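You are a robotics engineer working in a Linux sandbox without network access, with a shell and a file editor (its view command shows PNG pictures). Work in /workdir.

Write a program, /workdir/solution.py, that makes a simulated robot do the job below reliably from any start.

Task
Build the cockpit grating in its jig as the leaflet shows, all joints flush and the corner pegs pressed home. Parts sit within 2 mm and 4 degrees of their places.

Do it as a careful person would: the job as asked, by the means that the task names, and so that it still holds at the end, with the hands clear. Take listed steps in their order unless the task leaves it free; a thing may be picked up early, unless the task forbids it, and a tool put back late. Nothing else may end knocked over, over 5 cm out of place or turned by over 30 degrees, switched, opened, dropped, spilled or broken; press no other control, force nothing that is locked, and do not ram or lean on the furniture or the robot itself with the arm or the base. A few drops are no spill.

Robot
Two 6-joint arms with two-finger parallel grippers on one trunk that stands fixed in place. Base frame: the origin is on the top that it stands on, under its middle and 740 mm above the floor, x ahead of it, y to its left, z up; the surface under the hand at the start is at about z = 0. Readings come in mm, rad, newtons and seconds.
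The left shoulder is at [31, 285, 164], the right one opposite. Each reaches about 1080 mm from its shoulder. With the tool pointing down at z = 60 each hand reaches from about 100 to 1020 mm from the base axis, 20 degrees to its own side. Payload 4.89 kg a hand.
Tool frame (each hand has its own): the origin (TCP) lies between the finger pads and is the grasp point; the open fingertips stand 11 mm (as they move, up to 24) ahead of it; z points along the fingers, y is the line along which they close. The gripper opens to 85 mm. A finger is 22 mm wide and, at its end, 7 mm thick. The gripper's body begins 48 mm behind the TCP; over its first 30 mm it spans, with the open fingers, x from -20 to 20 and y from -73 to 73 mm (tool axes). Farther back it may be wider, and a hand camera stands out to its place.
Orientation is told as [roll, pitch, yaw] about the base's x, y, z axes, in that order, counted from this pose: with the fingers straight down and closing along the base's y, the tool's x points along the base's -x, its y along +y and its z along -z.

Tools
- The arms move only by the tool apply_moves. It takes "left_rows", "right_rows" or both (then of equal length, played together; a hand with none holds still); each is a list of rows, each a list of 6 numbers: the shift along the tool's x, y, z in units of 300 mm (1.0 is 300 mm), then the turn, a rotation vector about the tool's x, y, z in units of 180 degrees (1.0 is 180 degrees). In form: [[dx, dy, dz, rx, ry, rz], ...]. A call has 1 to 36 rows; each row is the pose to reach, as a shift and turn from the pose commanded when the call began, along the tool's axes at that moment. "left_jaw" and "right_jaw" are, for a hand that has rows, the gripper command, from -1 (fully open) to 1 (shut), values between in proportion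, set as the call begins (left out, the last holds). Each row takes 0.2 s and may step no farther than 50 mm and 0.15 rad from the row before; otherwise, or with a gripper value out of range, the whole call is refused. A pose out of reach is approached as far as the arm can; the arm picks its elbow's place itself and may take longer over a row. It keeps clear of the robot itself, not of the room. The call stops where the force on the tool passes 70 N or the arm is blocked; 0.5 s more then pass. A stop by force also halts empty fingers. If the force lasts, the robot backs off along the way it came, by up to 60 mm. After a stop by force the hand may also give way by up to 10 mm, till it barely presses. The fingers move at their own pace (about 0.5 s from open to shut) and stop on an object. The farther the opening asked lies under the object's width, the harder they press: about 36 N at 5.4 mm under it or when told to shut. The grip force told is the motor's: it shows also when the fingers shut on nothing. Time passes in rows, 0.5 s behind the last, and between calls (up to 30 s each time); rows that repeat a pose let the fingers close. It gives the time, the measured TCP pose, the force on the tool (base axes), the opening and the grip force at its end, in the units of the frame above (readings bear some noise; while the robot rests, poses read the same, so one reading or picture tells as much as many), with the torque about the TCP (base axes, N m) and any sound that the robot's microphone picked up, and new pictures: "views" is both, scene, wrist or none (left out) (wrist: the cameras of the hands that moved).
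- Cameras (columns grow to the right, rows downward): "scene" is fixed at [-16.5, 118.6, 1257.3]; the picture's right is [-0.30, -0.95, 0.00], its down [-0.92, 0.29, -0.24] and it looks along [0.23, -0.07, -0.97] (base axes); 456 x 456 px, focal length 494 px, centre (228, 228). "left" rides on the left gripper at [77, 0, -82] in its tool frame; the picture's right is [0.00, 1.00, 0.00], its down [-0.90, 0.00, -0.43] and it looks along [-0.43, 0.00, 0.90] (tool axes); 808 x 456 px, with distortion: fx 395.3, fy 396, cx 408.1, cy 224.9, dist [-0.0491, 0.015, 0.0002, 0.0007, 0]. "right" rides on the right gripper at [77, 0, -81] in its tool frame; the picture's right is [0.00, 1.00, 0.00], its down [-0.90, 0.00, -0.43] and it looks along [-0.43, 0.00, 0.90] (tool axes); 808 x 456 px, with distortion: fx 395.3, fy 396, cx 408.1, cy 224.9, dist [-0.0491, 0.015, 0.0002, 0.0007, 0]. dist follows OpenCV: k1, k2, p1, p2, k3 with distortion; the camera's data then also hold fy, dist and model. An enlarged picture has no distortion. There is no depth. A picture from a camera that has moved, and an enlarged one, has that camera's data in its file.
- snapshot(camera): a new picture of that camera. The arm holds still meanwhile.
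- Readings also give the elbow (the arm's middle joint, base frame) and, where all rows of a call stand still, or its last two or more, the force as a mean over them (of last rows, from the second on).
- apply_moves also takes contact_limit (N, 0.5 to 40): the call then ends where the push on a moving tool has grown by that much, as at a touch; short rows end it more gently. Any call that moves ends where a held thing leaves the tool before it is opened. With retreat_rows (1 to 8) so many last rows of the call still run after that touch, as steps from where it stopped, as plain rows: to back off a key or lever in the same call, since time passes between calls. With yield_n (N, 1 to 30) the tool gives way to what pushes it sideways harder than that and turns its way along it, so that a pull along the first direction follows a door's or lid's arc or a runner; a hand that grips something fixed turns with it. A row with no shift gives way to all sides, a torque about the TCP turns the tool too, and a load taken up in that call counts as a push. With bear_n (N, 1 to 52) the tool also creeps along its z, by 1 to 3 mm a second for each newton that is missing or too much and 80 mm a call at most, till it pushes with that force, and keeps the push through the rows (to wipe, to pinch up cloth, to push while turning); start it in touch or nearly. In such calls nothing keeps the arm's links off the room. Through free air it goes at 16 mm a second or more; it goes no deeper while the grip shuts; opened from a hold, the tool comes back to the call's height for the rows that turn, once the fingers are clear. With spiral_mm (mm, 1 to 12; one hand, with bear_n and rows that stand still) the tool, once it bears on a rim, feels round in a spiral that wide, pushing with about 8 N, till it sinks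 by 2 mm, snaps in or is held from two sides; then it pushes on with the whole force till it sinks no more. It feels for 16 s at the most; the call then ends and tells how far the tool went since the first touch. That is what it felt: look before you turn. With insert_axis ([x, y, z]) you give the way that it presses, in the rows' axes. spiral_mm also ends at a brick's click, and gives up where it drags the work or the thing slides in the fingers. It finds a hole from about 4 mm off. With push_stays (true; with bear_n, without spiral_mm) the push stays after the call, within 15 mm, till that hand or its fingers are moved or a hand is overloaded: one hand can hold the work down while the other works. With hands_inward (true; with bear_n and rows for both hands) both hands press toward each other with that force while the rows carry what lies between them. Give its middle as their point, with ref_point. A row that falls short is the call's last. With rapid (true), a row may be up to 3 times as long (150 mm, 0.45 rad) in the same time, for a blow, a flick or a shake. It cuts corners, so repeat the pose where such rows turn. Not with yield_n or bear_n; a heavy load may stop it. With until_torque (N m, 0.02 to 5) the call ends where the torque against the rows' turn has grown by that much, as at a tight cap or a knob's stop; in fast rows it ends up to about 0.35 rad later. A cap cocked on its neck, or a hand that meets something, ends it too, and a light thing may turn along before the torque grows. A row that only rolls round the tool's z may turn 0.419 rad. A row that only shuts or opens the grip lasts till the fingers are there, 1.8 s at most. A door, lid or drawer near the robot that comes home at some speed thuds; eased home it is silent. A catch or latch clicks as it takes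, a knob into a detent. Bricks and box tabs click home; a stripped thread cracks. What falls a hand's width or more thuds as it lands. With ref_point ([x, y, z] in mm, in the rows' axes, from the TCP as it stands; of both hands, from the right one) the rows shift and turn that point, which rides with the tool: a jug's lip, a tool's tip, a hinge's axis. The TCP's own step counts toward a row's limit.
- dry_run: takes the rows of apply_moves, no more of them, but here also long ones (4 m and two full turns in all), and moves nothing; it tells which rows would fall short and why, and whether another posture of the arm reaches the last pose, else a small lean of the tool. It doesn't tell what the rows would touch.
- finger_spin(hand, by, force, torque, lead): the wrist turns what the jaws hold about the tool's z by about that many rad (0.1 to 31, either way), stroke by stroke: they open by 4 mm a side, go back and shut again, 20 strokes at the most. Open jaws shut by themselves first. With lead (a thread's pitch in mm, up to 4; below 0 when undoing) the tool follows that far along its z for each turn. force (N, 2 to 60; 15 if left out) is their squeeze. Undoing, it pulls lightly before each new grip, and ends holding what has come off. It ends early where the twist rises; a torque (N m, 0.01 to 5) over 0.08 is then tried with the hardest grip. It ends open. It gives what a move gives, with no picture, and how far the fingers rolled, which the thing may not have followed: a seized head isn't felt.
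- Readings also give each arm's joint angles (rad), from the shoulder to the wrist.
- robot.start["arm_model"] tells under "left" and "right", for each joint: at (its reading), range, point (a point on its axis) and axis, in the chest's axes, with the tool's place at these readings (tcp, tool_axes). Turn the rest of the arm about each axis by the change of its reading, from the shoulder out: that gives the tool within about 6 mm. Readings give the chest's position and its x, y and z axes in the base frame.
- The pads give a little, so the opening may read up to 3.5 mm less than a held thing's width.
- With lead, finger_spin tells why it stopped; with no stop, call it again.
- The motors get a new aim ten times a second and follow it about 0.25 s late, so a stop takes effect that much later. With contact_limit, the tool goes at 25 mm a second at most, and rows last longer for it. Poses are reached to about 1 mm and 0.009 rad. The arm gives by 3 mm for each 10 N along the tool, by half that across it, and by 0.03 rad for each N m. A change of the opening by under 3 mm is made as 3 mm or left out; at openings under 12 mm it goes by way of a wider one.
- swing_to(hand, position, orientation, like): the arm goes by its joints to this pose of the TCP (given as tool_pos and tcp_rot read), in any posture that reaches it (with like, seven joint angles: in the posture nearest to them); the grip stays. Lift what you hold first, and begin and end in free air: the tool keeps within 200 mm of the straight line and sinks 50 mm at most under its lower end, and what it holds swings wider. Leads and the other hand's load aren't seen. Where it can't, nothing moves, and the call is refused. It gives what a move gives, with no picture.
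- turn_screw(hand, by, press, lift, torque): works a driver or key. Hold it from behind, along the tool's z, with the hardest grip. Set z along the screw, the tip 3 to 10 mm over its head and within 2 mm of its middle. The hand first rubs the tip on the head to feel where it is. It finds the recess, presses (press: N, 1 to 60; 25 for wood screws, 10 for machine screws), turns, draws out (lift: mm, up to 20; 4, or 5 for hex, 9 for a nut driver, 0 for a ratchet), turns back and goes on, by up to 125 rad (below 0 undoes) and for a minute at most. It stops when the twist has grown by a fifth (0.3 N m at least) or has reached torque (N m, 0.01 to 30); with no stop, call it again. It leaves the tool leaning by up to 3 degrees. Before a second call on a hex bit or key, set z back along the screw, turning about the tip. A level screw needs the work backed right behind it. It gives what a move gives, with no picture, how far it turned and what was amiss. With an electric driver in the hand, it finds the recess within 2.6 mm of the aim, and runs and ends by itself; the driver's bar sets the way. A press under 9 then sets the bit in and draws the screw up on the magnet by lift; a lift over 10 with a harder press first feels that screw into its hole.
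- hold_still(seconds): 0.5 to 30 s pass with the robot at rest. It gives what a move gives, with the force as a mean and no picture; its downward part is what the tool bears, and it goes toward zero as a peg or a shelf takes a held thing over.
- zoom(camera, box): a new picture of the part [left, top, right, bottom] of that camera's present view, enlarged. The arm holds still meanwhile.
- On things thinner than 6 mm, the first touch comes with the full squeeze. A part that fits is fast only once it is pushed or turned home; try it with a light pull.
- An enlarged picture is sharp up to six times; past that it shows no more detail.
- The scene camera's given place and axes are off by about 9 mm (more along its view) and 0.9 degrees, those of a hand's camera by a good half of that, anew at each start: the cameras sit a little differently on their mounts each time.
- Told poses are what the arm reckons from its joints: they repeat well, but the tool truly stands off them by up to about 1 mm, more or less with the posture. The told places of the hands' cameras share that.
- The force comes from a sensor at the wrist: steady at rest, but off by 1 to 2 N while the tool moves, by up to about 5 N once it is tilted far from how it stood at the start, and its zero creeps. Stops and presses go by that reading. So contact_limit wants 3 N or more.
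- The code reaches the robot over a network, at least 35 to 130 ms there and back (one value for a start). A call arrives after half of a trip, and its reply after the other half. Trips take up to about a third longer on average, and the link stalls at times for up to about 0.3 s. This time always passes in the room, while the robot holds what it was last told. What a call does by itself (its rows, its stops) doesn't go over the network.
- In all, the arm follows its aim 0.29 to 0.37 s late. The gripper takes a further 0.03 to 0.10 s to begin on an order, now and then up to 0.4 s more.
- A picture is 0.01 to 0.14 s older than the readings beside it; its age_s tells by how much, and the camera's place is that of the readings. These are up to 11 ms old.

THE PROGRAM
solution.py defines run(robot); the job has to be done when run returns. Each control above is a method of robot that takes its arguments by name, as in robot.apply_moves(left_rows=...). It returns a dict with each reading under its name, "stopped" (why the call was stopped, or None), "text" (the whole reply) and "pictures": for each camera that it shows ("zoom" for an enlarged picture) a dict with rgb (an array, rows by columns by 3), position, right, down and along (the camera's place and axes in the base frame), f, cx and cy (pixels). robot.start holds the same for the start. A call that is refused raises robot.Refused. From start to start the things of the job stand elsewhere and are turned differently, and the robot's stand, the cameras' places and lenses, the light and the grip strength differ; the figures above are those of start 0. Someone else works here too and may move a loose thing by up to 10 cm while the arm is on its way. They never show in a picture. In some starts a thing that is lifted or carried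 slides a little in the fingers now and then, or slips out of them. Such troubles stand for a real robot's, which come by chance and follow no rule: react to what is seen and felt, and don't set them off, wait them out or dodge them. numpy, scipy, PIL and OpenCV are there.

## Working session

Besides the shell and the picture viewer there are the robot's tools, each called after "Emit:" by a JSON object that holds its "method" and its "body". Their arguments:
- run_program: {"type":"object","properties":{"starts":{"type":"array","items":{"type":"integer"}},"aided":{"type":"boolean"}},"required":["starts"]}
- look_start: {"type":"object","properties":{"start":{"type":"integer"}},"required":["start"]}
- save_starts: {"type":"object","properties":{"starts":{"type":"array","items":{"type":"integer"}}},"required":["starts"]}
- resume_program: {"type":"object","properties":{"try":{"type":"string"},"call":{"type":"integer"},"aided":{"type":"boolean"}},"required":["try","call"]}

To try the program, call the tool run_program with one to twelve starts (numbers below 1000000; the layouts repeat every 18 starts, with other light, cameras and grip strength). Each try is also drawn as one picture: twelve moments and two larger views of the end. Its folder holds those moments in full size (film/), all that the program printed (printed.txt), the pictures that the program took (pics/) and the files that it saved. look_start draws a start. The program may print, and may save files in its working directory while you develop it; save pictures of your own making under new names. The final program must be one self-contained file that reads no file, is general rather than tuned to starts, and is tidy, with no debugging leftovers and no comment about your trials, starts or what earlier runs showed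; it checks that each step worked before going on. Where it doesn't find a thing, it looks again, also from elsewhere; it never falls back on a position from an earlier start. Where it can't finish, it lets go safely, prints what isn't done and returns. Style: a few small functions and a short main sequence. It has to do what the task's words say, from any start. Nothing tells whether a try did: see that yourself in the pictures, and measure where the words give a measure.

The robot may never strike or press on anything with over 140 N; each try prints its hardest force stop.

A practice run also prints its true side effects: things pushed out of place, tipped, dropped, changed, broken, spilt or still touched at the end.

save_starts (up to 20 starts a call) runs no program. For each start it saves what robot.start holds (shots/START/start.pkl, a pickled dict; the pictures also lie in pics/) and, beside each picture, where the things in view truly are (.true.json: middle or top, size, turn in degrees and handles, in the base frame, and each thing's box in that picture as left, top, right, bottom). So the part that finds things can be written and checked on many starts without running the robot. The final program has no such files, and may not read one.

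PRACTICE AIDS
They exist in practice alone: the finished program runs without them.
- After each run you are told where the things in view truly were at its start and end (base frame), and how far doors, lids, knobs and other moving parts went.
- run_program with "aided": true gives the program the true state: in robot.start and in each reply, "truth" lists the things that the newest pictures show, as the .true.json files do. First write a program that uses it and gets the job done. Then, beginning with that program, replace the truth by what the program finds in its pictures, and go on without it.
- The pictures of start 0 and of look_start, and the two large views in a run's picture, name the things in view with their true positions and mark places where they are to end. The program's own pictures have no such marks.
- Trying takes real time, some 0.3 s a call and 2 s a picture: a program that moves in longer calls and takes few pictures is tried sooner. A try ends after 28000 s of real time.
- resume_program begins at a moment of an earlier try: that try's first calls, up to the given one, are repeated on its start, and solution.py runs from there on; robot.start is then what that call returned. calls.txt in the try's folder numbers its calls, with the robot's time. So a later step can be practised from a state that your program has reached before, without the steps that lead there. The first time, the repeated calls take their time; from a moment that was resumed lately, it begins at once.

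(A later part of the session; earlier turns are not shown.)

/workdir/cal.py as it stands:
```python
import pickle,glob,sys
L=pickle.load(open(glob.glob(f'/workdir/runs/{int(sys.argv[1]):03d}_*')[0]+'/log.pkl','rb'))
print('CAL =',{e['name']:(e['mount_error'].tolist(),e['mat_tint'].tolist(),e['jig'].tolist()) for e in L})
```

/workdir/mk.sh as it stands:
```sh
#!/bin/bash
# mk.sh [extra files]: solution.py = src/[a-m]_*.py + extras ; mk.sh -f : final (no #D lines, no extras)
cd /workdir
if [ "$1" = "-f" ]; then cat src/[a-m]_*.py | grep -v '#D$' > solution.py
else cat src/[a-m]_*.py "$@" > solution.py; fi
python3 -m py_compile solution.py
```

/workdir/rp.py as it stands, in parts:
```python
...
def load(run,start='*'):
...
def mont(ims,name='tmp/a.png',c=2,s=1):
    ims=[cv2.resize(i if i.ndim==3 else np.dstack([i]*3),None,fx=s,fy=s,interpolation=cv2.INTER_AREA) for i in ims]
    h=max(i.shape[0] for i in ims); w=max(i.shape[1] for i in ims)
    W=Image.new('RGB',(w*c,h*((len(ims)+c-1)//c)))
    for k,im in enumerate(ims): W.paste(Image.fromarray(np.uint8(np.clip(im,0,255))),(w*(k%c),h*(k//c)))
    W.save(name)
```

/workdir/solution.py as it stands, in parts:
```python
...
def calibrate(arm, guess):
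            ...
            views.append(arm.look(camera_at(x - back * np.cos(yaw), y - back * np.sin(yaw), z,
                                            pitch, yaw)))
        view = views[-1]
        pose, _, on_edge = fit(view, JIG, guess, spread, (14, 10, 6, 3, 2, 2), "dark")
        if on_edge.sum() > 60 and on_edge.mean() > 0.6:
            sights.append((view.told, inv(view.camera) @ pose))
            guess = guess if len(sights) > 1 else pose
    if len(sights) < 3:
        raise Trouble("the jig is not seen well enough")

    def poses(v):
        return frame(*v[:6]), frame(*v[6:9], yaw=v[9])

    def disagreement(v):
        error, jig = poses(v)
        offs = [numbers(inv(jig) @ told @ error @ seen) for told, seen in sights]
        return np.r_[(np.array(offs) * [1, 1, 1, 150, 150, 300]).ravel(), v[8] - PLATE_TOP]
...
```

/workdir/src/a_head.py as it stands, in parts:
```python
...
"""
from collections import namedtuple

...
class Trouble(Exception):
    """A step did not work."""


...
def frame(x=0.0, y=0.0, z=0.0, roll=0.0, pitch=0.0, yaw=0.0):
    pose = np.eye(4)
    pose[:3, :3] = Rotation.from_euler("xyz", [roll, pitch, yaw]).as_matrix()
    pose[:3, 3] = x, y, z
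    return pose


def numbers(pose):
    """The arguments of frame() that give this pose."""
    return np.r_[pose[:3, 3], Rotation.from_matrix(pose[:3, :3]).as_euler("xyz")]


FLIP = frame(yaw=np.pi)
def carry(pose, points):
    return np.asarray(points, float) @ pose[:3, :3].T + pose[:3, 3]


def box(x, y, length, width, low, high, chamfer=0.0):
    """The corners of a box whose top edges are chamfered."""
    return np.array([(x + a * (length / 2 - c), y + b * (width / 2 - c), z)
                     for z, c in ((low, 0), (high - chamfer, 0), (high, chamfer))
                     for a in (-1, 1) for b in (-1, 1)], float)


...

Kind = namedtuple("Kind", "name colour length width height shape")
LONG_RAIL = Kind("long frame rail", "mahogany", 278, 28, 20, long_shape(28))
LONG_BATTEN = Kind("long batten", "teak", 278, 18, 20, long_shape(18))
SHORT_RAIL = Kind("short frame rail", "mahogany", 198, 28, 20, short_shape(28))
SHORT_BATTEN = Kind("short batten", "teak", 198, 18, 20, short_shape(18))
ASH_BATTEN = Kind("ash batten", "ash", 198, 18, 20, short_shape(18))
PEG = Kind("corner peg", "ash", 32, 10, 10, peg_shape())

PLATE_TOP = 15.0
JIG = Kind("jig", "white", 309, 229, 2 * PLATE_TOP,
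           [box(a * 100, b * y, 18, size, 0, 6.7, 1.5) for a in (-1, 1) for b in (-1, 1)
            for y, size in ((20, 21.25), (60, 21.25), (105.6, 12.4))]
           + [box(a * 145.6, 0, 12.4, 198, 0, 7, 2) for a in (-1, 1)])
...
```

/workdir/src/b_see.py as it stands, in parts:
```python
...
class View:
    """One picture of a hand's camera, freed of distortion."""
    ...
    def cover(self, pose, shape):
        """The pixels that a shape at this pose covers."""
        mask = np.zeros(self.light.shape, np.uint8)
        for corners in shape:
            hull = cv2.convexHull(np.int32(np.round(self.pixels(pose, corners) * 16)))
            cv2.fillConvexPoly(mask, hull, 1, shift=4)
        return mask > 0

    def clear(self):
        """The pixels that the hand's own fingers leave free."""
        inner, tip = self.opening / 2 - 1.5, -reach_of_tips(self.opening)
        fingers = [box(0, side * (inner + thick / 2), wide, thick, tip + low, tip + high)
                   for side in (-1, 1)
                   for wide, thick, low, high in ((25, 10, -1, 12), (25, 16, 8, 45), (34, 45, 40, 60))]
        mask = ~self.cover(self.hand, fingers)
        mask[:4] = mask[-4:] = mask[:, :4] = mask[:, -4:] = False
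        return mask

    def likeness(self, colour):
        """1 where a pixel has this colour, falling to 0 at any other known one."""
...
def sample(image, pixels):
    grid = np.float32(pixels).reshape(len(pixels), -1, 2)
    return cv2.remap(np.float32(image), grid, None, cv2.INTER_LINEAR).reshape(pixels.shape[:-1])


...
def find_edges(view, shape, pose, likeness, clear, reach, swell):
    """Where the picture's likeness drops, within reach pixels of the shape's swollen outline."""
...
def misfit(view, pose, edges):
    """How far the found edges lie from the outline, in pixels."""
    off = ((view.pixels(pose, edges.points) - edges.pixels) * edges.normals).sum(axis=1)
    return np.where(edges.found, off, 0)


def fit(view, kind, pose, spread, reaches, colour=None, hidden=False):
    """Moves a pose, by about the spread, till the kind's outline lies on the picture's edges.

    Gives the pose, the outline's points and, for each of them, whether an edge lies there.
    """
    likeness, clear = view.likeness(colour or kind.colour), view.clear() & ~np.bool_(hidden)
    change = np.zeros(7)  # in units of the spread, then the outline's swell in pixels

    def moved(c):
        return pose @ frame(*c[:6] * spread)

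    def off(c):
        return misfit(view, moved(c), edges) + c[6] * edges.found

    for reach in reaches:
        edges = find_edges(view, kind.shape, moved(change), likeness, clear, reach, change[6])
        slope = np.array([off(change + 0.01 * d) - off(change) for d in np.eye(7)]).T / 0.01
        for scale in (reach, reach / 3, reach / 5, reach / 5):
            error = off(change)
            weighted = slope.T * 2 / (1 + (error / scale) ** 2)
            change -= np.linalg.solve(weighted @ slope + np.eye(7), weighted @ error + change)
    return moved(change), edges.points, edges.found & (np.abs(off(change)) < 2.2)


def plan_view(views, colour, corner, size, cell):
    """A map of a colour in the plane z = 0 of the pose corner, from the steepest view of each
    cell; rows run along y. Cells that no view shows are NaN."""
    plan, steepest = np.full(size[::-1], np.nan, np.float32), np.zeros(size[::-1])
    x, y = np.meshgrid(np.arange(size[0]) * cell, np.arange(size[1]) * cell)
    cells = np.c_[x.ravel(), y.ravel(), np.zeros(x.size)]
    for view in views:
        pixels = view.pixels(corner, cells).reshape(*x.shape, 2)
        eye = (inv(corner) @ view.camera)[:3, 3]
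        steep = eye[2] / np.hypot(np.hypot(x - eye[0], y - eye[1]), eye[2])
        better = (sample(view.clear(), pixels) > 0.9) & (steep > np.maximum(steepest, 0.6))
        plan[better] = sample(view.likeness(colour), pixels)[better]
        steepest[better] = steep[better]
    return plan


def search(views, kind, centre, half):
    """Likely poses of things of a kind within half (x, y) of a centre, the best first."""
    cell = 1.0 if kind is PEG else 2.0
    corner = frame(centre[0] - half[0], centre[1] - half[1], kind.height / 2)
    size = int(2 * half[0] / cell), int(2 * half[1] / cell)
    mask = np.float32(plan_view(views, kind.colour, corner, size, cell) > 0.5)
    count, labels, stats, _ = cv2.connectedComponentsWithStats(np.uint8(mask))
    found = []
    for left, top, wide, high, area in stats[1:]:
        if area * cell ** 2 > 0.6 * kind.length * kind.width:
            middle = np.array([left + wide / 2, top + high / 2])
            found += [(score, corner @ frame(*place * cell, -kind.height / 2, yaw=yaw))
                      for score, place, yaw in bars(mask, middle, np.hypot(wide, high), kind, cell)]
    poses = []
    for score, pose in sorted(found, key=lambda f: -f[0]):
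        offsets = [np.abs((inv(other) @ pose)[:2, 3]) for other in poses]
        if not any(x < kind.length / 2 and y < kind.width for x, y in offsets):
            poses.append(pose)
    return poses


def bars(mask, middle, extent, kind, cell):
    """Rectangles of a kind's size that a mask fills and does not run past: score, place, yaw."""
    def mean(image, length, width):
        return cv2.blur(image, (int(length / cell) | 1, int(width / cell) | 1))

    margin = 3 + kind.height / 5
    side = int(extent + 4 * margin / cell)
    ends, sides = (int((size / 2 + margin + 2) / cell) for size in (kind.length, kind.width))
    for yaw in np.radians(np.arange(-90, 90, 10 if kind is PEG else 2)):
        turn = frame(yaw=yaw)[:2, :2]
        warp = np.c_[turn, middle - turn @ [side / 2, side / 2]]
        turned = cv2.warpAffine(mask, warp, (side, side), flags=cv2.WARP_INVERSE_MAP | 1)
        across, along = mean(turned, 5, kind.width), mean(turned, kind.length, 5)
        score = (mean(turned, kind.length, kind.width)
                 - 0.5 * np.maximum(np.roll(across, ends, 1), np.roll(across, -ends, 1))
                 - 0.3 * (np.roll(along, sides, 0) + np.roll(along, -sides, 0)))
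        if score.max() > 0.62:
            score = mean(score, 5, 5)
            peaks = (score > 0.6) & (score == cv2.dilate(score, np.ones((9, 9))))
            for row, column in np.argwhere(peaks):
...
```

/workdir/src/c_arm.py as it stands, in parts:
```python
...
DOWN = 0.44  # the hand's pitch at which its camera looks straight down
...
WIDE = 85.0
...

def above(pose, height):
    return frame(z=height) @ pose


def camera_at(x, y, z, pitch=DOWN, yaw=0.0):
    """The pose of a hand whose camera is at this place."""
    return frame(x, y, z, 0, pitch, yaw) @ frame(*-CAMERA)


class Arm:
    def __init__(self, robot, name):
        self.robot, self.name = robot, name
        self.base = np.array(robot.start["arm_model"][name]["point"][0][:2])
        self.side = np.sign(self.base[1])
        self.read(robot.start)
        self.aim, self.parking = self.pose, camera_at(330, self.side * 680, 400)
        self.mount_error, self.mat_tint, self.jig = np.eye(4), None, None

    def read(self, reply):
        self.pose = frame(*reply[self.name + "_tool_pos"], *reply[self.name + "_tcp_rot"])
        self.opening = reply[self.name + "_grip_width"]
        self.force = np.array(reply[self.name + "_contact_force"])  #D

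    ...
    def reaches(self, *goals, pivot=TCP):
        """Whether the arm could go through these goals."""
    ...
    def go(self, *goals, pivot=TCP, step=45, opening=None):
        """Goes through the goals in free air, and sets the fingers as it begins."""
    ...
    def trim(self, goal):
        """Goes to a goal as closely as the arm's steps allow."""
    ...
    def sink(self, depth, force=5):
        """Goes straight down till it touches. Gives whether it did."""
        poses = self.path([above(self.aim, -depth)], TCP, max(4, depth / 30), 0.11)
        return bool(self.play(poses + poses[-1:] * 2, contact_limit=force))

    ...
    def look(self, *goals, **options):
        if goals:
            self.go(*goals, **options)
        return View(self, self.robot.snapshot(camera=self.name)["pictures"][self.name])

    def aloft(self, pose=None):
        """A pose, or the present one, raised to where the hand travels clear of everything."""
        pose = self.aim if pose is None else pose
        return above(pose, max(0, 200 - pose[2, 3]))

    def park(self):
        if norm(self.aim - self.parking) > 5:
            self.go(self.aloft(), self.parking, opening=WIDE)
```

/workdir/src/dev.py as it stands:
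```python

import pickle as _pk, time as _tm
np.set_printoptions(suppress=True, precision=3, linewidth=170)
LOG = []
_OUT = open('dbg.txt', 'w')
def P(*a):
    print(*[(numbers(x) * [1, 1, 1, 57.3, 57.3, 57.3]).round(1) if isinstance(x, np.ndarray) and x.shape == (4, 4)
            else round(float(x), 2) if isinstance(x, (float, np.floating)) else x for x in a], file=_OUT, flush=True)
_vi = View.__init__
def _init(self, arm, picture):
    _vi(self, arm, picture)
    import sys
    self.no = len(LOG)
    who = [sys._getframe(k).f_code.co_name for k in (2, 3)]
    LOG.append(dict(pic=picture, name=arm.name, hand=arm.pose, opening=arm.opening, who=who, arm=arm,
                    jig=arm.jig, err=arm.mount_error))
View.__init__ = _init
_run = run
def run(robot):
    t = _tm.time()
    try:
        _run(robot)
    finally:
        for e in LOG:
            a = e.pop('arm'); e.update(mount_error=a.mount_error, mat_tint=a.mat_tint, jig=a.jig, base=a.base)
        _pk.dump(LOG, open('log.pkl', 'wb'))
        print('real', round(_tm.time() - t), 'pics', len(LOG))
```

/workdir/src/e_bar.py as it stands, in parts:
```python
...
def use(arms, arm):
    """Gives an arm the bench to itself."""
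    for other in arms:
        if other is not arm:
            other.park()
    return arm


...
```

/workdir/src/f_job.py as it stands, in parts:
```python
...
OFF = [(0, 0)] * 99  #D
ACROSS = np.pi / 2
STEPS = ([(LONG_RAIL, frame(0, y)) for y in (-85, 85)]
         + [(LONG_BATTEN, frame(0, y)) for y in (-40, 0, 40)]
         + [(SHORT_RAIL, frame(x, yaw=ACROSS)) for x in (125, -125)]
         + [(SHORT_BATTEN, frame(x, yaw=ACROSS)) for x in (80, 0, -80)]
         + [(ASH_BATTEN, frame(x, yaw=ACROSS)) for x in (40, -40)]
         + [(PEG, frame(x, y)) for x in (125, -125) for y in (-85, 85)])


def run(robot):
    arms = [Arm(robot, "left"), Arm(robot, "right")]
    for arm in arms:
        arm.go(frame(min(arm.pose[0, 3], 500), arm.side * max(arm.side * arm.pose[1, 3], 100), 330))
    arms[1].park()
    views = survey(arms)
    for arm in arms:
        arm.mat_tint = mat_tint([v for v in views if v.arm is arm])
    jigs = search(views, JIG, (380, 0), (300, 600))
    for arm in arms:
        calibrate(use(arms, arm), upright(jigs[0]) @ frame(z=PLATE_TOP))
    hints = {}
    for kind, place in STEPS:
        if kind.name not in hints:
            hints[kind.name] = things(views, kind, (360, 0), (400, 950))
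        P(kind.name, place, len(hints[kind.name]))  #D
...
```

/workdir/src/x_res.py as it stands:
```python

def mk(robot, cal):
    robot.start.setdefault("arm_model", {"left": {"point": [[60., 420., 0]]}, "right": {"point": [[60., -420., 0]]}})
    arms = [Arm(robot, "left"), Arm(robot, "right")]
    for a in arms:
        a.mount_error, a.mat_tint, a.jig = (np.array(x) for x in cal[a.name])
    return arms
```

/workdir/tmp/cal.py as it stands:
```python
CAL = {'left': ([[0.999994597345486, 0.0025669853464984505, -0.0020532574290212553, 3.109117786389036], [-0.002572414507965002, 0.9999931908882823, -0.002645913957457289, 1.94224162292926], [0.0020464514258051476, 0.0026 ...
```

```bash
cd /workdir && python3 cal.py 17 > tmp/cal.py && cat > tmp/x.py <<'E'

def tru(arm, name, near):
    r = arm.robot.snapshot(camera=arm.name)
    v = View(arm, r["pictures"][arm.name])
    T = [t for t in r["truth"] if t["name"] == name]
    t = min(T, key=lambda t: norm(np.array(t["centre"][:2]) - near[:2, 3]))
    print(name, t["centre"], t["yaw"], t["tilt"], t["foot_top_z"], len(LOG))
    return t

def tip(arm, pose, w, h, d, mode):
    # rolls toward +y of pose
    pivot = pose @ frame(20, w / 2)
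    hand = lambda y, z: pivot @ frame(0, y - 7, z + 24.1)
    arm.go(arm.aloft(), arm.aloft(hand(-w - 5, h)), hand(-w - 5, h + 10), opening=0)
    arm.trim(hand(-w - 3, h - d))
    r, a0 = np.hypot(w, h - d), np.arctan2(h - d, -w)
    pts = [(r * np.cos(a), r * np.sin(a)) for a in np.linspace(a0, np.radians(65), 10)]
    if mode: pts = [(y, h - d + (z - h + d) * mode) for y, z in pts]
    arm.go(*[hand(*p) for p in pts]); print('  f', arm.force)
    arm.go(above(arm.aim, 130), opening=60)

def run(robot):
    arms = mk(robot, CAL)
    for a, name, pose, w, h, side in ((1, "short batten", frame(449, -441, yaw=np.radians(37)), 18, 20, -1), (1, "short frame rail", frame(336, -141, yaw=np.radians(-3)), 28, 20, 1), (0, "long batten", frame(365, 440, yaw=np.radians(5)), 18, 20, 1)):
        arm = use(arms, arms[a])
        if name == "short frame rail": continue
        for k in range(4):
            p = pose if side > 0 else pose @ FLIP
            if side < 0:
                pv = pose @ frame(20, -w / 2)
            tip2(arm, pose, w, h, side, (5, 0) if k < 2 else (4, 0.6))
            t = tru(arm, name, pose)
            yaw0 = numbers(pose)[5]
            yaw = np.radians(t["yaw"]); yaw = yaw0 + (yaw - yaw0 + np.pi / 2) % np.pi - np.pi / 2
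            new = frame(*t["centre"][:2], yaw=yaw); P(inv(pose) @ new); print((inv(pose) @ new)[:2, 3].round(1))
            pose = new
            if abs(t["foot_top_z"][1] - h) > 1: w, h = h, w

def tip2(arm, pose, w, h, side, opt):
    d, mode = opt
    hand = lambda y, z: pose @ frame(20, side * (w / 2 + y - 7), z + 24.1)
    arm.go(arm.aloft(), arm.aloft(hand(-w - 5, h)), hand(-w - 5, h + 10), opening=0)
    arm.trim(hand(-w - 3, h - d))
    r, a0 = np.hypot(w, h - d), np.arctan2(h - d, -w)
    pts = [(r * np.cos(a), r * np.sin(a)) for a in np.linspace(a0, np.radians(65), 10)]
    if mode: pts = [(y, h - d + (z - h + d) * mode) for y, z in pts]
    arm.go(*[hand(*p) for p in pts]); print('  f', arm.force)
    arm.go(above(arm.aim, 100), opening=60)
E
./mk.sh src/x_res.py tmp/cal.py tmp/x.py src/dev.py
```

```text
(no output)
```

Emit:
{"method": "resume_program", "body": {"try": "runs/017_start0", "call": 38, "aided": true}}

```text
start 0: the program ran to its end; ended at 155 s after 44 calls; force stops 0; side effects: none; picture: runs/021_start0/film.png
truly, at the start (base frame, mm): long frame rail middle [436.0, 243.0, 10.0], turned -1.0 degrees; long frame rail middle [424.0, 316.0, 10.0], turned 177.0 degrees; long batten middle [334.0, 369.0, 10.0], turned 2.0 degrees; long batten middle [365.0, 440.0, 10.0], turned 5.0 degrees; short frame rail middle [217.0, 53.0, 10.0], turned -89.0 degrees; short frame rail middle [336.0, -141.0, 10.0], turned -3.0 degrees; short batten middle [551.0, -37.0, 10.0], turned 87.0 degrees; ash batten middle [327.0, -219.0, 10.0], turned 17.0 degrees; short batten middle [96.0, -146.0, 10.0], turned 53.0 degrees; ash batten middle [259.0, -442.0, 10.0], turned 39.0 degrees; short batten middle [449.0, -441.0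, 10.0], turned 37.0 degrees; corner peg middle [341.0, -296.0, 5.0], turned 104.0 degrees; corner peg middle [589.0, -209.0, 5.0], turned 51.0 degrees; corner peg middle [632.0, -248.0, 5.0], turned -88.0 degrees; corner peg middle [625.0, -289.0, 5.0], turned -132.0 degrees; leaflet middle [699.0, 74.0, 133.0], turned -93.0 degrees
truly, at the end (base frame, mm): long frame rail middle [436.0, 243.0, 10.0], turned -1.0 degrees; long frame rail middle [424.0, 316.0, 10.0], turned 177.0 degrees; long batten middle [334.0, 369.0, 10.0], turned 2.0 degrees; long batten middle [364.0, 456.0, 10.0], turned 9.0 degrees; long batten middle [274.0, 573.0, 10.0], turned -144.0 degrees; short frame rail middle [217.0, 53.0, 10.0], turned -89.0 degrees; short frame rail middle [336.0, -141.0, 10.0], turned -3.0 degrees; short batten middle [551.0, -37.0, 10.0], turned 87.0 degrees; ash batten middle [327.0, -219.0, 10.0], turned 17.0 degrees; short batten middle [96.0, -146.0, 10.0], turned 53.0 degrees; ash batten middle [259.0, -442.0, 10.0], turned 39.0 degrees; short batten middle [452.0, -447.0, 10.0], turned 31.0 degrees; corner peg middle [341.0, -296.0, 5.0], turned 104.0 degrees; corner peg middle [589.0, -209.0, 5.0], turned 51.0 degrees; corner peg middle [632.0, -248.0, 5.0], turned -88.0 degrees; corner peg middle [625.0, -289.0, 5.0], turned -132.0 degrees
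  f [0.4 0.4 0.5]
short batten [450.0, -443.0, 10.0] 36.0 0 [0.0, 20.0] 1
[-0.4 -2.2]
  f [0.1 0.3 0.9]
short batten [451.0, -445.0, 10.0] 35.0 0 [0.0, 20.0] 2
[-0.4 -2.2]
  f [1.  0.1 1.1]
short batten [455.0, -450.0, 10.0] 33.0 0 [0.0, 20.0] 3
[ 0.4 -6.4]
  f [ 0.6 -0.4  0.9]
short batten [452.0, -447.0, 10.0] 31.0 0 [0.0, 20.0] 4
[-0.9  4.1]
  f [ 0.3 -0.3  0. ]
long batten [365.0, 443.0, 10.0] 6.0 0 [0.0, 20.0] 5
[0.3 3. ]
  f [ 0.5 -0.1 -0.1]
long batten [365.0, 445.0, 10.0] 7.0 0 [0.0, 20.0] 6
[0.2 2. ]
  f [ 0.4 -0.8  2.3]
long batten [364.0, 452.0, 10.0] 8.0 0 [0.0, 20.0] 7
[-0.1  7.1]
  f [ 0.1 -1.5  2.1]
long batten [364.0, 456.0, 10.0] 9.0 0 [0.0, 20.0] 8
[0.6 4. ]
real 32 pics 8
```

```bash
cd /workdir && python3 - <<'E'
s=open('tmp/x.py').read()
s=s[:s.index('def tip2')]+'''def tip2(arm, pose, w, h, side, opt):
    a, pre = opt
    hand = lambda y, z: pose @ frame(20, side * (w / 2 + y + 7), z + 24.1)
    arm.go(arm.aloft(), arm.aloft(hand(-a, h)), hand(-a, h + 20), opening=0)
    arm.trim(hand(-a, h + 6))
    arm.sink(10, 4)
    dz = arm.pose[2, 3] - hand(-a, h)[2, 3]; print('  dz', round(dz, 1), arm.force)
    r, a0 = np.hypot(a, h), np.arctan2(h, -a)
    pts = [(r * np.cos(t), r * np.sin(t) + dz - pre) for t in np.linspace(a0, a0 - np.radians(70), 10)]
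    arm.go(*[hand(*p) for p in pts[:5]]); print('  f', arm.force); arm.look()
    arm.go(*[hand(*p) for p in pts[5:]]); print('  f', arm.force); arm.look()
    arm.go(above(arm.aim, 100), opening=0)
'''
s=s.replace("(5, 0) if k < 2 else (4, 0.6)","(4, 1.5) if k < 2 else (5, 3)")
open('tmp/x.py','w').write(s)
E
./mk.sh src/x_res.py tmp/cal.py tmp/x.py src/dev.py
```

```text
(no output)
```

Emit:
{"method": "resume_program", "body": {"try": "runs/017_start0", "call": 38, "aided": true}}

```text
start 0: the program crashed; ended at 123 s after 37 calls; force stops 0; side effects: none; picture: runs/022_start0/film.png
truly, at the start (base frame, mm): long frame rail middle [436.0, 243.0, 10.0], turned -1.0 degrees; long frame rail middle [424.0, 316.0, 10.0], turned 177.0 degrees; long batten middle [334.0, 369.0, 10.0], turned 2.0 degrees; long batten middle [365.0, 440.0, 10.0], turned 5.0 degrees; short frame rail middle [217.0, 53.0, 10.0], turned -89.0 degrees; short frame rail middle [336.0, -141.0, 10.0], turned -3.0 degrees; short batten middle [551.0, -37.0, 10.0], turned 87.0 degrees; ash batten middle [327.0, -219.0, 10.0], turned 17.0 degrees; short batten middle [96.0, -146.0, 10.0], turned 53.0 degrees; ash batten middle [259.0, -442.0, 10.0], turned 39.0 degrees; short batten middle [449.0, -441.0, 10.0], turned 37.0 degrees; corner peg middle [341.0, -296.0, 5.0], turned 104.0 degrees; corner peg middle [589.0, -209.0, 5.0], turned 51.0 degrees; corner peg middle [632.0, -248.0, 5.0], turned -88.0 degrees; corner peg middle [625.0, -289.0, 5.0], turned -132.0 degrees; leaflet middle [699.0, 74.0, 133.0], turned -93.0 degrees
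truly, at the end (base frame, mm): 
  dz -0.5 [0.6 0.  1.3]
  f [ 0.2 -0.5  0.2]
  f [0.6 0.  0.6]
short batten [448.0, -440.0, 10.0] 37.0 0 [0.0, 20.0] 3
[-0.2  1.4]
  dz -0.3 [0.6 0.3 1.5]
  f [0.8 0.3 0.6]
  f [0.5 0.  0.9]
short batten [447.0, -439.0, 10.0] 37.0 0 [0.0, 20.0] 6
[-0.2  1.4]
  dz -0.2 [0.1 0.2 1.7]
  f [ 0.3 -0.4  0.9]
  f [0.4 0.  0.6]
short batten [453.0, -448.0, 9.0] 40.0 90 [0.0, 18.0] 9
[ -0.6 -10.8]
  dz -0.4 [ 0.8 -0.3  1.4]
  f [ 1.2 -1.   3.3]
  f [0.5 0.2 0. ]
real 26 pics 12
Traceback (most recent call last):
  File "solution.py", line 798, in run
    _run(robot)
    ~~~~^^^^^^^
  File "solution.py", line 758, in run
    t = tru(arm, name, pose)
  File "solution.py", line 732, in tru
    t = min(T, key=lambda t: norm(np.array(t["centre"][:2]) - near[:2, 3]))
ValueError: min() iterable argument is empty
```

```bash
cd /workdir && python3 -c "
from rp import *
V=load(22)
mont([v.rgb[100:,200:620] for v in V],c=3,s=0.9)"
```

```text
(no output)
```

View /workdir/tmp/a.png

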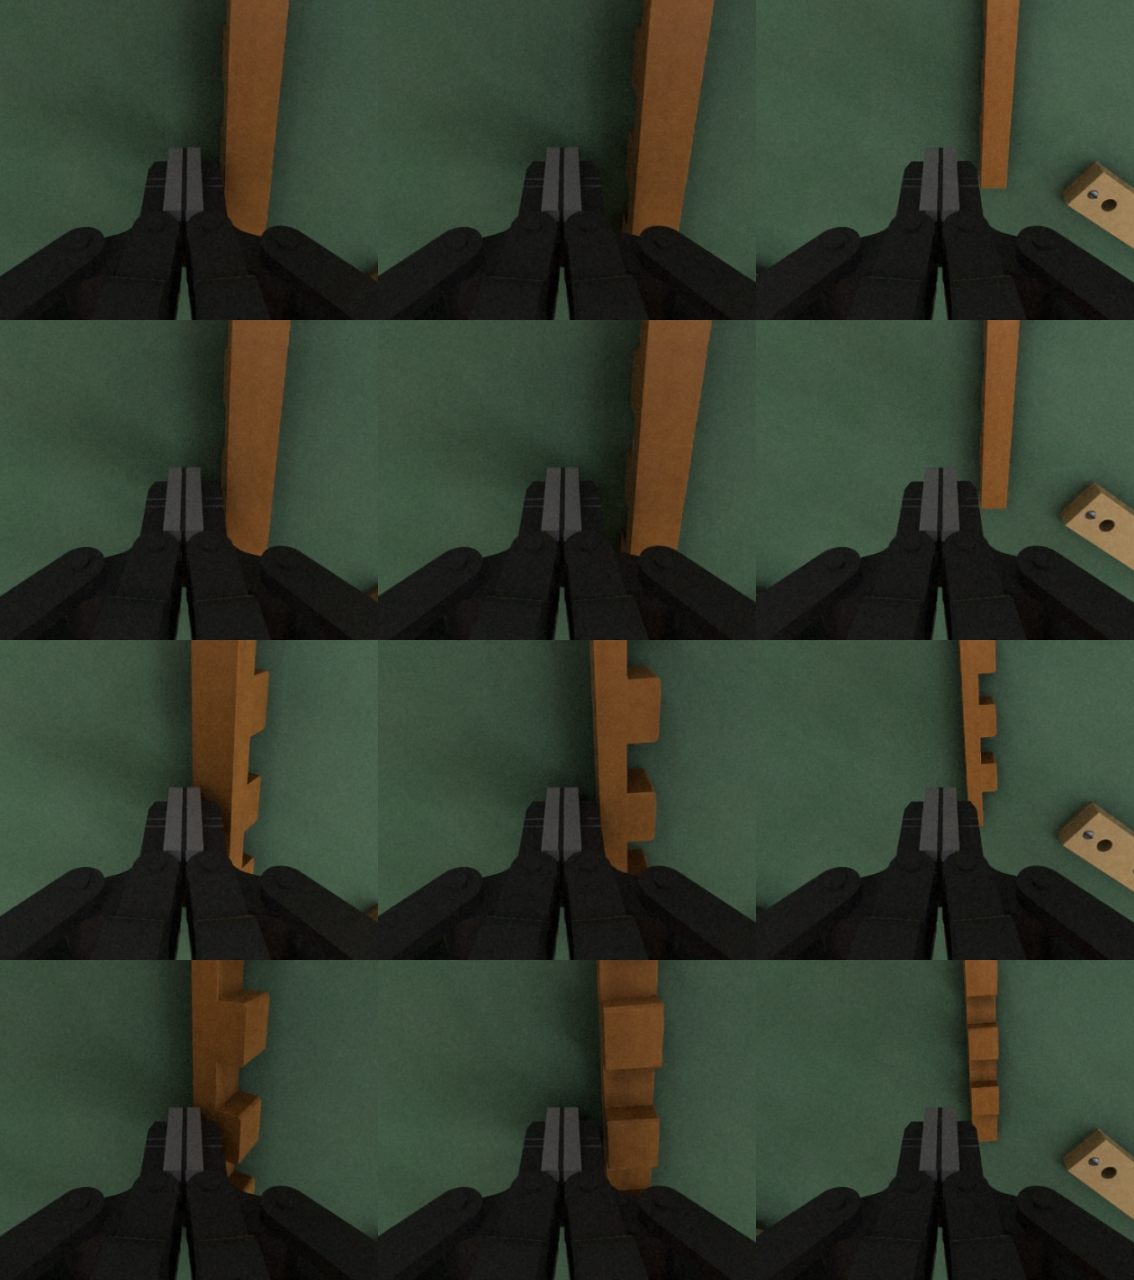

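```bash
cd /workdir && mkdir -p old && cp -r src old/src_ctx2
python3 - <<'E'
s=open('src/a_head.py').read()
s=s.replace('''Kind = namedtuple("Kind", "name colour length width height shape")''','''Kind = namedtuple("Kind", "name colour length width height shape roll", defaults=[0])''')
s=s.replace('''def box(x, y''','''def above(pose, height):
    return frame(z=height) @ pose


def apart(one, other):
    """The distance between two poses, seen from above."""
    return norm((one - other)[:2, 3])


def box(x, y''',1)
s=s.replace('''PLATE_TOP = 15.0
''','''PLATE_TOP, GRATING_TOP = 15.0, 35.0
''')
s+='''
ACROSS = np.pi / 2
LEAFLET = ([(LONG_RAIL, frame(0, y)) for y in (-85, 85)]
           + [(LONG_BATTEN, frame(0, y)) for y in (-40, 0, 40)]
           + [(SHORT_RAIL, frame(x, yaw=ACROSS)) for x in (125, -125)]
           + [(SHORT_BATTEN, frame(x, yaw=ACROSS)) for x in (80, 0, -80)]
           + [(ASH_BATTEN, frame(x, yaw=ACROSS)) for x in (40, -40)]
           + [(PEG, frame(x - 5, y, 18, pitch=ACROSS)) for x in (125, -125) for y in (-85, 85)])


def rolled(kind, quarters):
    """A kind as it lies after so many quarter turns about its length."""
    if quarters % 4 == 0:
        return kind
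    width, height = (kind.height, kind.width) if quarters % 2 else (kind.width, kind.height)
    turn = frame(z=height / 2, roll=quarters * np.pi / 2) @ frame(z=-kind.height / 2)
    return kind._replace(width=width, height=height, roll=(kind.roll + quarters) % 4,
                         shape=[carry(turn, corners) for corners in kind.shape])


def heights(kind, pose):
    """The heights of all corners of a part."""
    return carry(pose, np.concatenate(kind.shape))[:, 2]
'''
open('src/a_head.py','w').write(s)

s=open('src/b_see.py').read()
s=s.replace('''    def clear(self):
        """The pixels that the hand's own fingers leave free."""''','''    def clear(self, colour):
        """The pixels that neither the fingers nor the built parts of a colour take up."""''')
s=s.replace('''        mask = ~self.cover(self.hand, fingers)
''','''        built = [carry(self.arm.jig @ place, corners) for kind, place in self.arm.bench.built
                 if kind.colour == colour for corners in kind.shape]
        mask = cv2.dilate(np.uint8(self.cover(np.eye(4), built)), np.ones((7, 7))) == 0
        mask &= ~self.cover(self.hand, fingers)
''')
a=s.index('def fit(view'); b=s.index('def plan_view')
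s=s[:a]+'''Fit = namedtuple("Fit", "kind pose points errors")


def fit(views, kind, pose, spread, reaches, colour=None):
    """Moves a pose, by about the spread, till the kind's outline lies on the pictures' edges.
    The errors tell how many pixels each point of the outline stays from an edge."""
    maps = [(view.likeness(colour or kind.colour), view.clear(kind.colour)) for view in views]
    change = np.zeros(7)  # in units of the spread, then the outline's swell in pixels

    def moved(c):
        return pose @ frame(*c[:6] * spread)

    def off(c):
        return np.concatenate([misfit(view, moved(c), edge) + c[6] * edge.found
                               for view, edge in zip(views, edges)])

    for reach in reaches:
        edges = [find_edges(view, kind.shape, moved(change), *pair, reach, change[6])
                 for view, pair in zip(views, maps)]
        slope = np.array([off(change + 0.01 * d) - off(change) for d in np.eye(7)]).T / 0.01
        for scale in (reach, reach / 3, reach / 5, reach / 5):
            error = off(change)
            weighted = slope.T * 2 / (1 + (error / scale) ** 2)
            change -= np.linalg.solve(weighted @ slope + np.eye(7), weighted @ error + change)
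    points, _, _, found = (np.concatenate(column) for column in zip(*edges))
    return Fit(kind, moved(change), points, np.where(found, np.abs(off(change)), np.inf))


def quality(match):
    """About the share of a fit's outline that lies right on edges."""
    return np.exp(-match.errors ** 2 / 2).sum() / (len(match.errors) + 5)


def agrees(match):
    """Whether both sides of a fit's outline lie on edges, and what is in view of its ends."""
    x, y, on_edge = *match.points[:, :2].T, match.errors < 2.2
    at_end = np.abs(x) > match.kind.length / 2 - 0.01 - (match.kind is PEG)
    ends = [on_edge[at_end & (x * sign > 0)] for sign in (-1, 1)]
    sides = [on_edge[~at_end & (y * sign > 0)] for sign in (-1, 1)]
    return (all(len(end) < 2 or end.mean() >= 0.4 for end in ends)
            and all(len(side) > 2 and side.mean() > 0.5 for side in sides))


'''+s[b:]
s=s.replace("sample(view.clear(), pixels)","sample(view.clear(colour), pixels)")
a=s.index('def search(views')
s=s[:a]+'''def search(views, kind, centre, half):
    """Likely poses of things of a kind, level with a centre and within half (x, y) of it."""
    cell = 1.0 if kind is PEG else 2.0
    corner = frame(*centre[:3, 3] + [-half[0], -half[1], kind.height / 2])
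    size = int(2 * half[0] / cell), int(2 * half[1] / cell)
    plan = plan_view(views, kind.colour, corner, size, cell)
    mask, unseen = np.uint8(plan > 0.5), np.isnan(plan)
    patches = mask | unseen & cv2.dilate(mask, np.ones((21, 21)))
    found = []
    for left, top, wide, high, area in cv2.connectedComponentsWithStats(patches)[2][1:]:
        if area * cell ** 2 > 0.6 * kind.length * kind.width:
            found += bars(np.float32(np.dstack([mask, ~unseen])), kind, cell,
                          np.array([left + wide / 2, top + high / 2]), np.hypot(wide, high))
    poses = []
    for _, place, yaw in sorted(found, key=lambda bar: -bar[0]):
        pose = corner @ frame(*place * cell, -kind.height / 2, yaw=yaw)
        offsets = [np.abs((inv(other) @ pose)[:2, 3]) for other in poses]
        if not any(x < kind.length / 2 and y < kind.width for x, y in offsets):
            poses.append(pose)
    return poses


def bars(maps, kind, cell, middle, extent):
    """Rectangles of a kind's size that a colour fills, where it is seen, and does not run past:
    their score, place and yaw. The maps tell where the colour is, and what is seen."""
    def mean(image, length, width):
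        return cv2.blur(image, (int(length / cell) | 1, int(width / cell) | 1))

    margin = 3 + kind.height / 5
    side = int(extent + 4 * margin / cell)
    ends, sides = (int((size / 2 + margin + 2) / cell) for size in (kind.length, kind.width))
    for yaw in np.radians(np.arange(-90, 90, 10 if kind is PEG else 2)):
        turn = frame(yaw=yaw)[:2, :2]
        warp = np.c_[turn, middle - turn @ [side / 2, side / 2]]
        mask, seen = cv2.split(cv2.warpAffine(maps, warp, (side, side),
                                              flags=cv2.WARP_INVERSE_MAP | cv2.INTER_LINEAR))
        across, along = mean(mask, 5, kind.width), mean(mask, kind.length, 5)
        seen = np.maximum(mean(seen, kind.length, kind.width), 0.5)
        score = (mean(mask, kind.length, kind.width) / seen - 0.1 * (1 - seen)
                 - 0.5 * np.maximum(np.roll(across, ends, 1), np.roll(across, -ends, 1))
                 - 0.3 * (np.roll(along, sides, 0) + np.roll(along, -sides, 0)))
        if score.max() > 0.58:
            score = mean(score, 5, 5)
            peaks = (score > 0.56) & (score == cv2.dilate(score, np.ones((9, 9))))
            for row, column in np.argwhere(peaks):
                yield score[row, column], warp @ [column, row, 1], yaw
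'''
open('src/b_see.py','w').write(s)

s=open('src/c_arm.py').read()
s=s.replace('''def above(pose, height):
    return frame(z=height) @ pose


''','')
s=s.replace('''    def __init__(self, robot, name):
        self.robot, self.name = robot, name
''','''    def __init__(self, bench, robot, name):
        self.bench, self.robot, self.name = bench, robot, name
''')
s=s.replace('''    def aloft(self''','''    def look_from(self, poses):
        """A view from the first of these poses that is in reach and clear of the leaflet."""
        for pose in poses:
            if pose[0, 3] < 630 and self.reaches(self.aloft(), pose):
                return self.look(self.aloft(), pose, opening=WIDE)
        raise Trouble(f"the {self.name} hand can't get there to look")

    def aloft(self''')
open('src/c_arm.py','w').write(s)
E
cat > src/d_set.py <<'E'


# ---------------------------------------------------------------- getting to know the bench

class Bench:
    """The two arms, the latest pictures of the whole bench, and what is built so far."""

    def __init__(self, robot):
        self.arms = [Arm(self, robot, name) for name in ("left", "right")]
        self.built, self.views, self.hints, self.surveys = [], [], {}, 0

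    def use(self, arm):
        """Gives an arm the bench to itself."""
        for other in self.arms:
            if other is not arm:
                other.park()
        return arm

    def nearest_arm(self, pose):
        return self.use(min(self.arms, key=lambda arm: norm(arm.base - pose[:2, 3])))

    def survey(self):
        """Takes new pictures of the whole bench, from other places than the last time."""
        inward, lean = [(0, 0), (170, 0.1), (80, -0.08)][self.surveys % 3]
        self.views, self.hints, self.surveys = [], {}, self.surveys + 1
        for arm in self.arms:
            self.use(arm)
            views = [arm.look_from(camera_at(x + out, arm.side * (y - inward), 430, pitch + lean)
                                   for out in (0, 50, 100))
                     for x, y, pitch in ((450, 200, 0.15), (290, 200, DOWN),
                                         (290, 600, DOWN), (450, 600, 0.15))]
            arm.mat_tint = mat_tint(views)
            self.views += views

    def spots(self, kind):
        """Where to look for a part of a kind: first where the last survey shows one."""
        for again in (False, True, True):
            if again:
                self.survey()
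            if kind.name not in self.hints:
                self.hints[kind.name] = search(self.views, kind, frame(360), (400, 950))
            P(" hints", kind.name, *self.hints[kind.name])  #D
            while self.hints.get(kind.name):
                yield self.hints[kind.name].pop(0)


def mat_tint(views):
    """The commonest tint among the greenish ones."""
    tints = np.concatenate([view.tint[::4, ::4][view.light[::4, ::4] > 40] for view in views])
    return np.median(tints[(tints[:, 0] < np.percentile(tints[:, 0], 40)) & (tints[:, 1] > 0)], 0)


def sight_jig(arm, guess, height):
    """Views of the jig from all round, each with the jig's pose as that view has it."""
    x, y = guess[:2, 3]
    spread = np.array([5, 5, 5, 0.01, 0.01, 0.02])
    for yaw, pitch, back, z in ((0, DOWN, -30, 340), (1.57, 0.1, 100, 260), (0, -0.3, 210, 200),
                                (-1.57, 0.1, 100, 260)):
        view = arm.look_from(camera_at(x - back * np.cos(a), y - back * np.sin(a), z + height, pitch, a)
                             for a in yaw - np.sign(yaw or arm.side) * np.array([0, 0.4, 0.8]))
        best = max((fit([view], JIG, frame(dx, dy) @ guess, spread, (14, 10, 6, 3, 2, 2), "dark")
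                    for dx in (0, -10, 10) for dy in (0, -10, 10)), key=quality)
        P("  jig", quality(best), len(best.errors), inv(guess) @ best.pose)  #D
        if quality(best) > 0.55 and len(best.errors) > 80:
            yield view, best.pose


def calibrate(arm, sights):
    """Finds the jig, and how the camera truly sits on the hand. Gives whether the views agree."""
    def poses(v):
        return frame(*v[:6]), frame(*v[6:9], yaw=v[9])

    def disagreement(v):
        error, jig = poses(v)
        offs = [numbers(inv(jig) @ view.told @ error @ inv(view.camera) @ pose)
                for view, pose in sights]
        return np.r_[(np.array(offs) * [1, 1, 1, 150, 150, 300]).ravel(), v[8] - PLATE_TOP]

    result = least_squares(disagreement, np.r_[np.zeros(6), numbers(sights[0][1])[[0, 1, 2, 5]]])
    P('cal', arm.name, len(sights), result.x[:3].round(1), result.x[6:].round(2), np.abs(result.fun).max().round(2))  #D
    if np.abs(result.fun).max() < 1.5:
        arm.mount_error, arm.jig = poses(result.x)
    return arm.jig is not None


def find_jig(bench, arm):
    """Lets an arm learn where the jig stands. The jig's x runs toward the robot's left."""
    for spot in bench.spots(JIG):
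        guess = above(spot if spot[1, 0] > 0 else spot @ FLIP, PLATE_TOP)
        for height in (0, 40):
            sights = list(sight_jig(bench.use(arm), guess, height))
            if len(sights) >= 3 and calibrate(arm, sights):
                bench.hints[JIG.name] = [above(arm.jig, -PLATE_TOP)]
                return
    raise Trouble("the jig is not to be found")


# ---------------------------------------------------------------- finding a part

ON_THE_MAT = np.array([4, 4, 1.5, 0, 0, 0.06])
ANYHOW = np.array([6, 6, 8, 0.1, 0.08, 0.06])
FROM_ABOVE = [(0, lean) for lean in (0, 0.15, -0.15, 0.3, -0.3, 0.45, 0.6)]

Sight = namedtuple("Sight", "view kind pose")


def look_at(arm, spot, leans, distance):
    """A view of a spot from the first of these leans (about x and y) that the arm reaches."""
    return arm.look_from(frame(*spot[:2, 3], 0, *lean) @ camera_at(15, 0, distance)
                         for lean in leans)


def on_the_mat(pose):
    return pose[2, 3] == 0


def settled(match):
    """A fit's pose without its roll, and exactly on the mat where it lies there."""
    middle = frame(z=match.kind.height / 2)
    x, y, z, _, pitch, yaw = numbers(match.pose @ middle)
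    if heights(match.kind, match.pose).max() < match.kind.height + 6:
        return frame(x, y, yaw=yaw)
    return frame(x, y, z, 0, pitch, yaw) @ inv(middle)


def examine(arm, kind, spot):
    """Looks for the part nearest to a spot from above, and then from its side, which shows on
    which face it lies and how high. Gives None where it sees none."""
    top = look_at(arm, spot, FROM_ABOVE, 400)
    guesses = [pose for z in (0, 18, GRATING_TOP)
               for pose in search([top], kind, frame(*spot[:2, 3], z), (260, 260))]
    if not guesses:
        return None
    first = min(guesses, key=lambda pose: apart(pose, spot))
    along = first[:2, 0] * np.sign(first[1, 0] * (380 - first[0, 3]) or 1)
    side = look_at(arm, first, [0.55 * way * along + [0, lean] for lean in (0, 0.2, -0.2, 0.4)
                                for way in (1, -1)], 350)
    matches = [fit([top, side], rolled(kind, quarters), guess, ANYHOW, (12, 8, 4, 2))
               for guess in guesses if apart(guess, first) < 40
               for quarters in range(1 if kind is PEG else 4)]
    best = max(matches, key=lambda match: quality(match) - 0.03 * bool(match.kind.roll))
    P(" examine", top.no, best.kind.roll, best.pose, agrees(best), [round(max([quality(m) for m in matches if m.kind.roll == q] + [0]), 2).__float__() for q in range(4)])  #D
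    return Sight(top, best.kind, settled(best)) if agrees(best) else None


def locate(bench, kind, last_seen):
    """Finds a part of a kind: where one was last seen, if so, or else anywhere on the bench."""
    for spot in chain(last_seen, bench.spots(kind)):
        sight = examine(bench.nearest_arm(spot), kind, spot)
        if sight:
            return sight
    raise Missing("it is nowhere to be seen")
E
sed -i 's/^from collections import namedtuple/from collections import namedtuple\nfrom itertools import chain/' src/a_head.py
python3 - <<'E'
s=open('/workdir/src/a_head.py').read()
s=s.replace('''    """A step did not work."""
''','''    """A step did not work, but may the next time."""


class Failure(Exception):
    """The job can't be finished."""
''')
open('/workdir/src/a_head.py','w').write(s)
s=open('/workdir/src/d_set.py').read()
s=s.replace('raise Missing(','raise Failure(').replace('raise Trouble("the jig is not','raise Failure("the jig is not')
open('/workdir/src/d_set.py','w').write(s)
E
```

```text
(no output)
```

```bash
cd /workdir && ls -la src && grep -n "^def \|^class " src/a_head.py src/b_see.py src/c_arm.py src/d_set.py
```

```text
total 68
drwxr-xr-x  2 agent agent  4096 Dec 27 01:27 .
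drwxr-xr-x 10 agent agent  4096 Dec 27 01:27 ..
-rw-r--r--  1 agent agent  4484 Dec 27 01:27 a_head.py
-rw-r--r--  1 agent agent 11360 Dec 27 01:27 b_see.py
-rw-r--r--  1 agent agent  6286 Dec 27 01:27 c_arm.py
-rw-r--r--  1 agent agent  6996 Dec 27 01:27 d_set.py
-rw-r--r--  1 agent agent  1064 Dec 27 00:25 dev.py
-rw-r--r--  1 agent agent  5405 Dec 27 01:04 e_bar.py
-rw-r--r--  1 agent agent  4492 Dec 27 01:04 f_job.py
-rw-r--r--  1 agent agent   305 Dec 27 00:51 x_res.py
src/a_head.py:17:class Trouble(Exception):
src/a_head.py:21:class Failure(Exception):
src/a_head.py:27:def frame(x=0.0, y=0.0, z=0.0, roll=0.0, pitch=0.0, yaw=0.0):
src/a_head.py:34:def numbers(pose):
src/a_head.py:42:def carry(pose, points):
src/a_head.py:46:def above(pose, height):
src/a_head.py:50:def apart(one, other):
src/a_head.py:55:def box(x, y, length, width, low, high, chamfer=0.0):
src/a_head.py:62:def long_shape(width):
src/a_head.py:67:def short_shape(width):
src/a_head.py:72:def peg_shape():
src/a_head.py:108:def rolled(kind, quarters):
src/a_head.py:118:def heights(kind, pose):
src/b_see.py:4:class View:
src/b_see.py:60:def sample(image, pixels):
src/b_see.py:65:def outline(view, shape, pose, clear):
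src/b_see.py:90:def find_edges(view, shape, pose, likeness, clear, reach, swell):
src/b_see.py:112:def misfit(view, pose, edges):
src/b_see.py:121:def fit(views, kind, pose, spread, reaches, colour=None):
src/b_see.py:146:def quality(match):
src/b_see.py:151:def agrees(match):
src/b_see.py:161:def plan_view(views, colour, corner, size, cell):
src/b_see.py:177:def search(views, kind, centre, half):
src/b_see.py:199:def bars(maps, kind, cell, middle, extent):
src/c_arm.py:12:def reach_of_tips(opening):
src/c_arm.py:17:def camera_at(x, y, z, pitch=DOWN, yaw=0.0):
src/c_arm.py:22:class Arm:
src/d_set.py:5:class Bench:
src/d_set.py:47:def mat_tint(views):
src/d_set.py:53:def sight_jig(arm, guess, height):
src/d_set.py:68:def calibrate(arm, sights):
src/d_set.py:86:def find_jig(bench, arm):
src/d_set.py:107:def look_at(arm, spot, leans, distance):
src/d_set.py:113:def on_the_mat(pose):
src/d_set.py:117:def settled(match):
src/d_set.py:126:def examine(arm, kind, spot):
src/d_set.py:146:def locate(bench, kind, last_seen):
```

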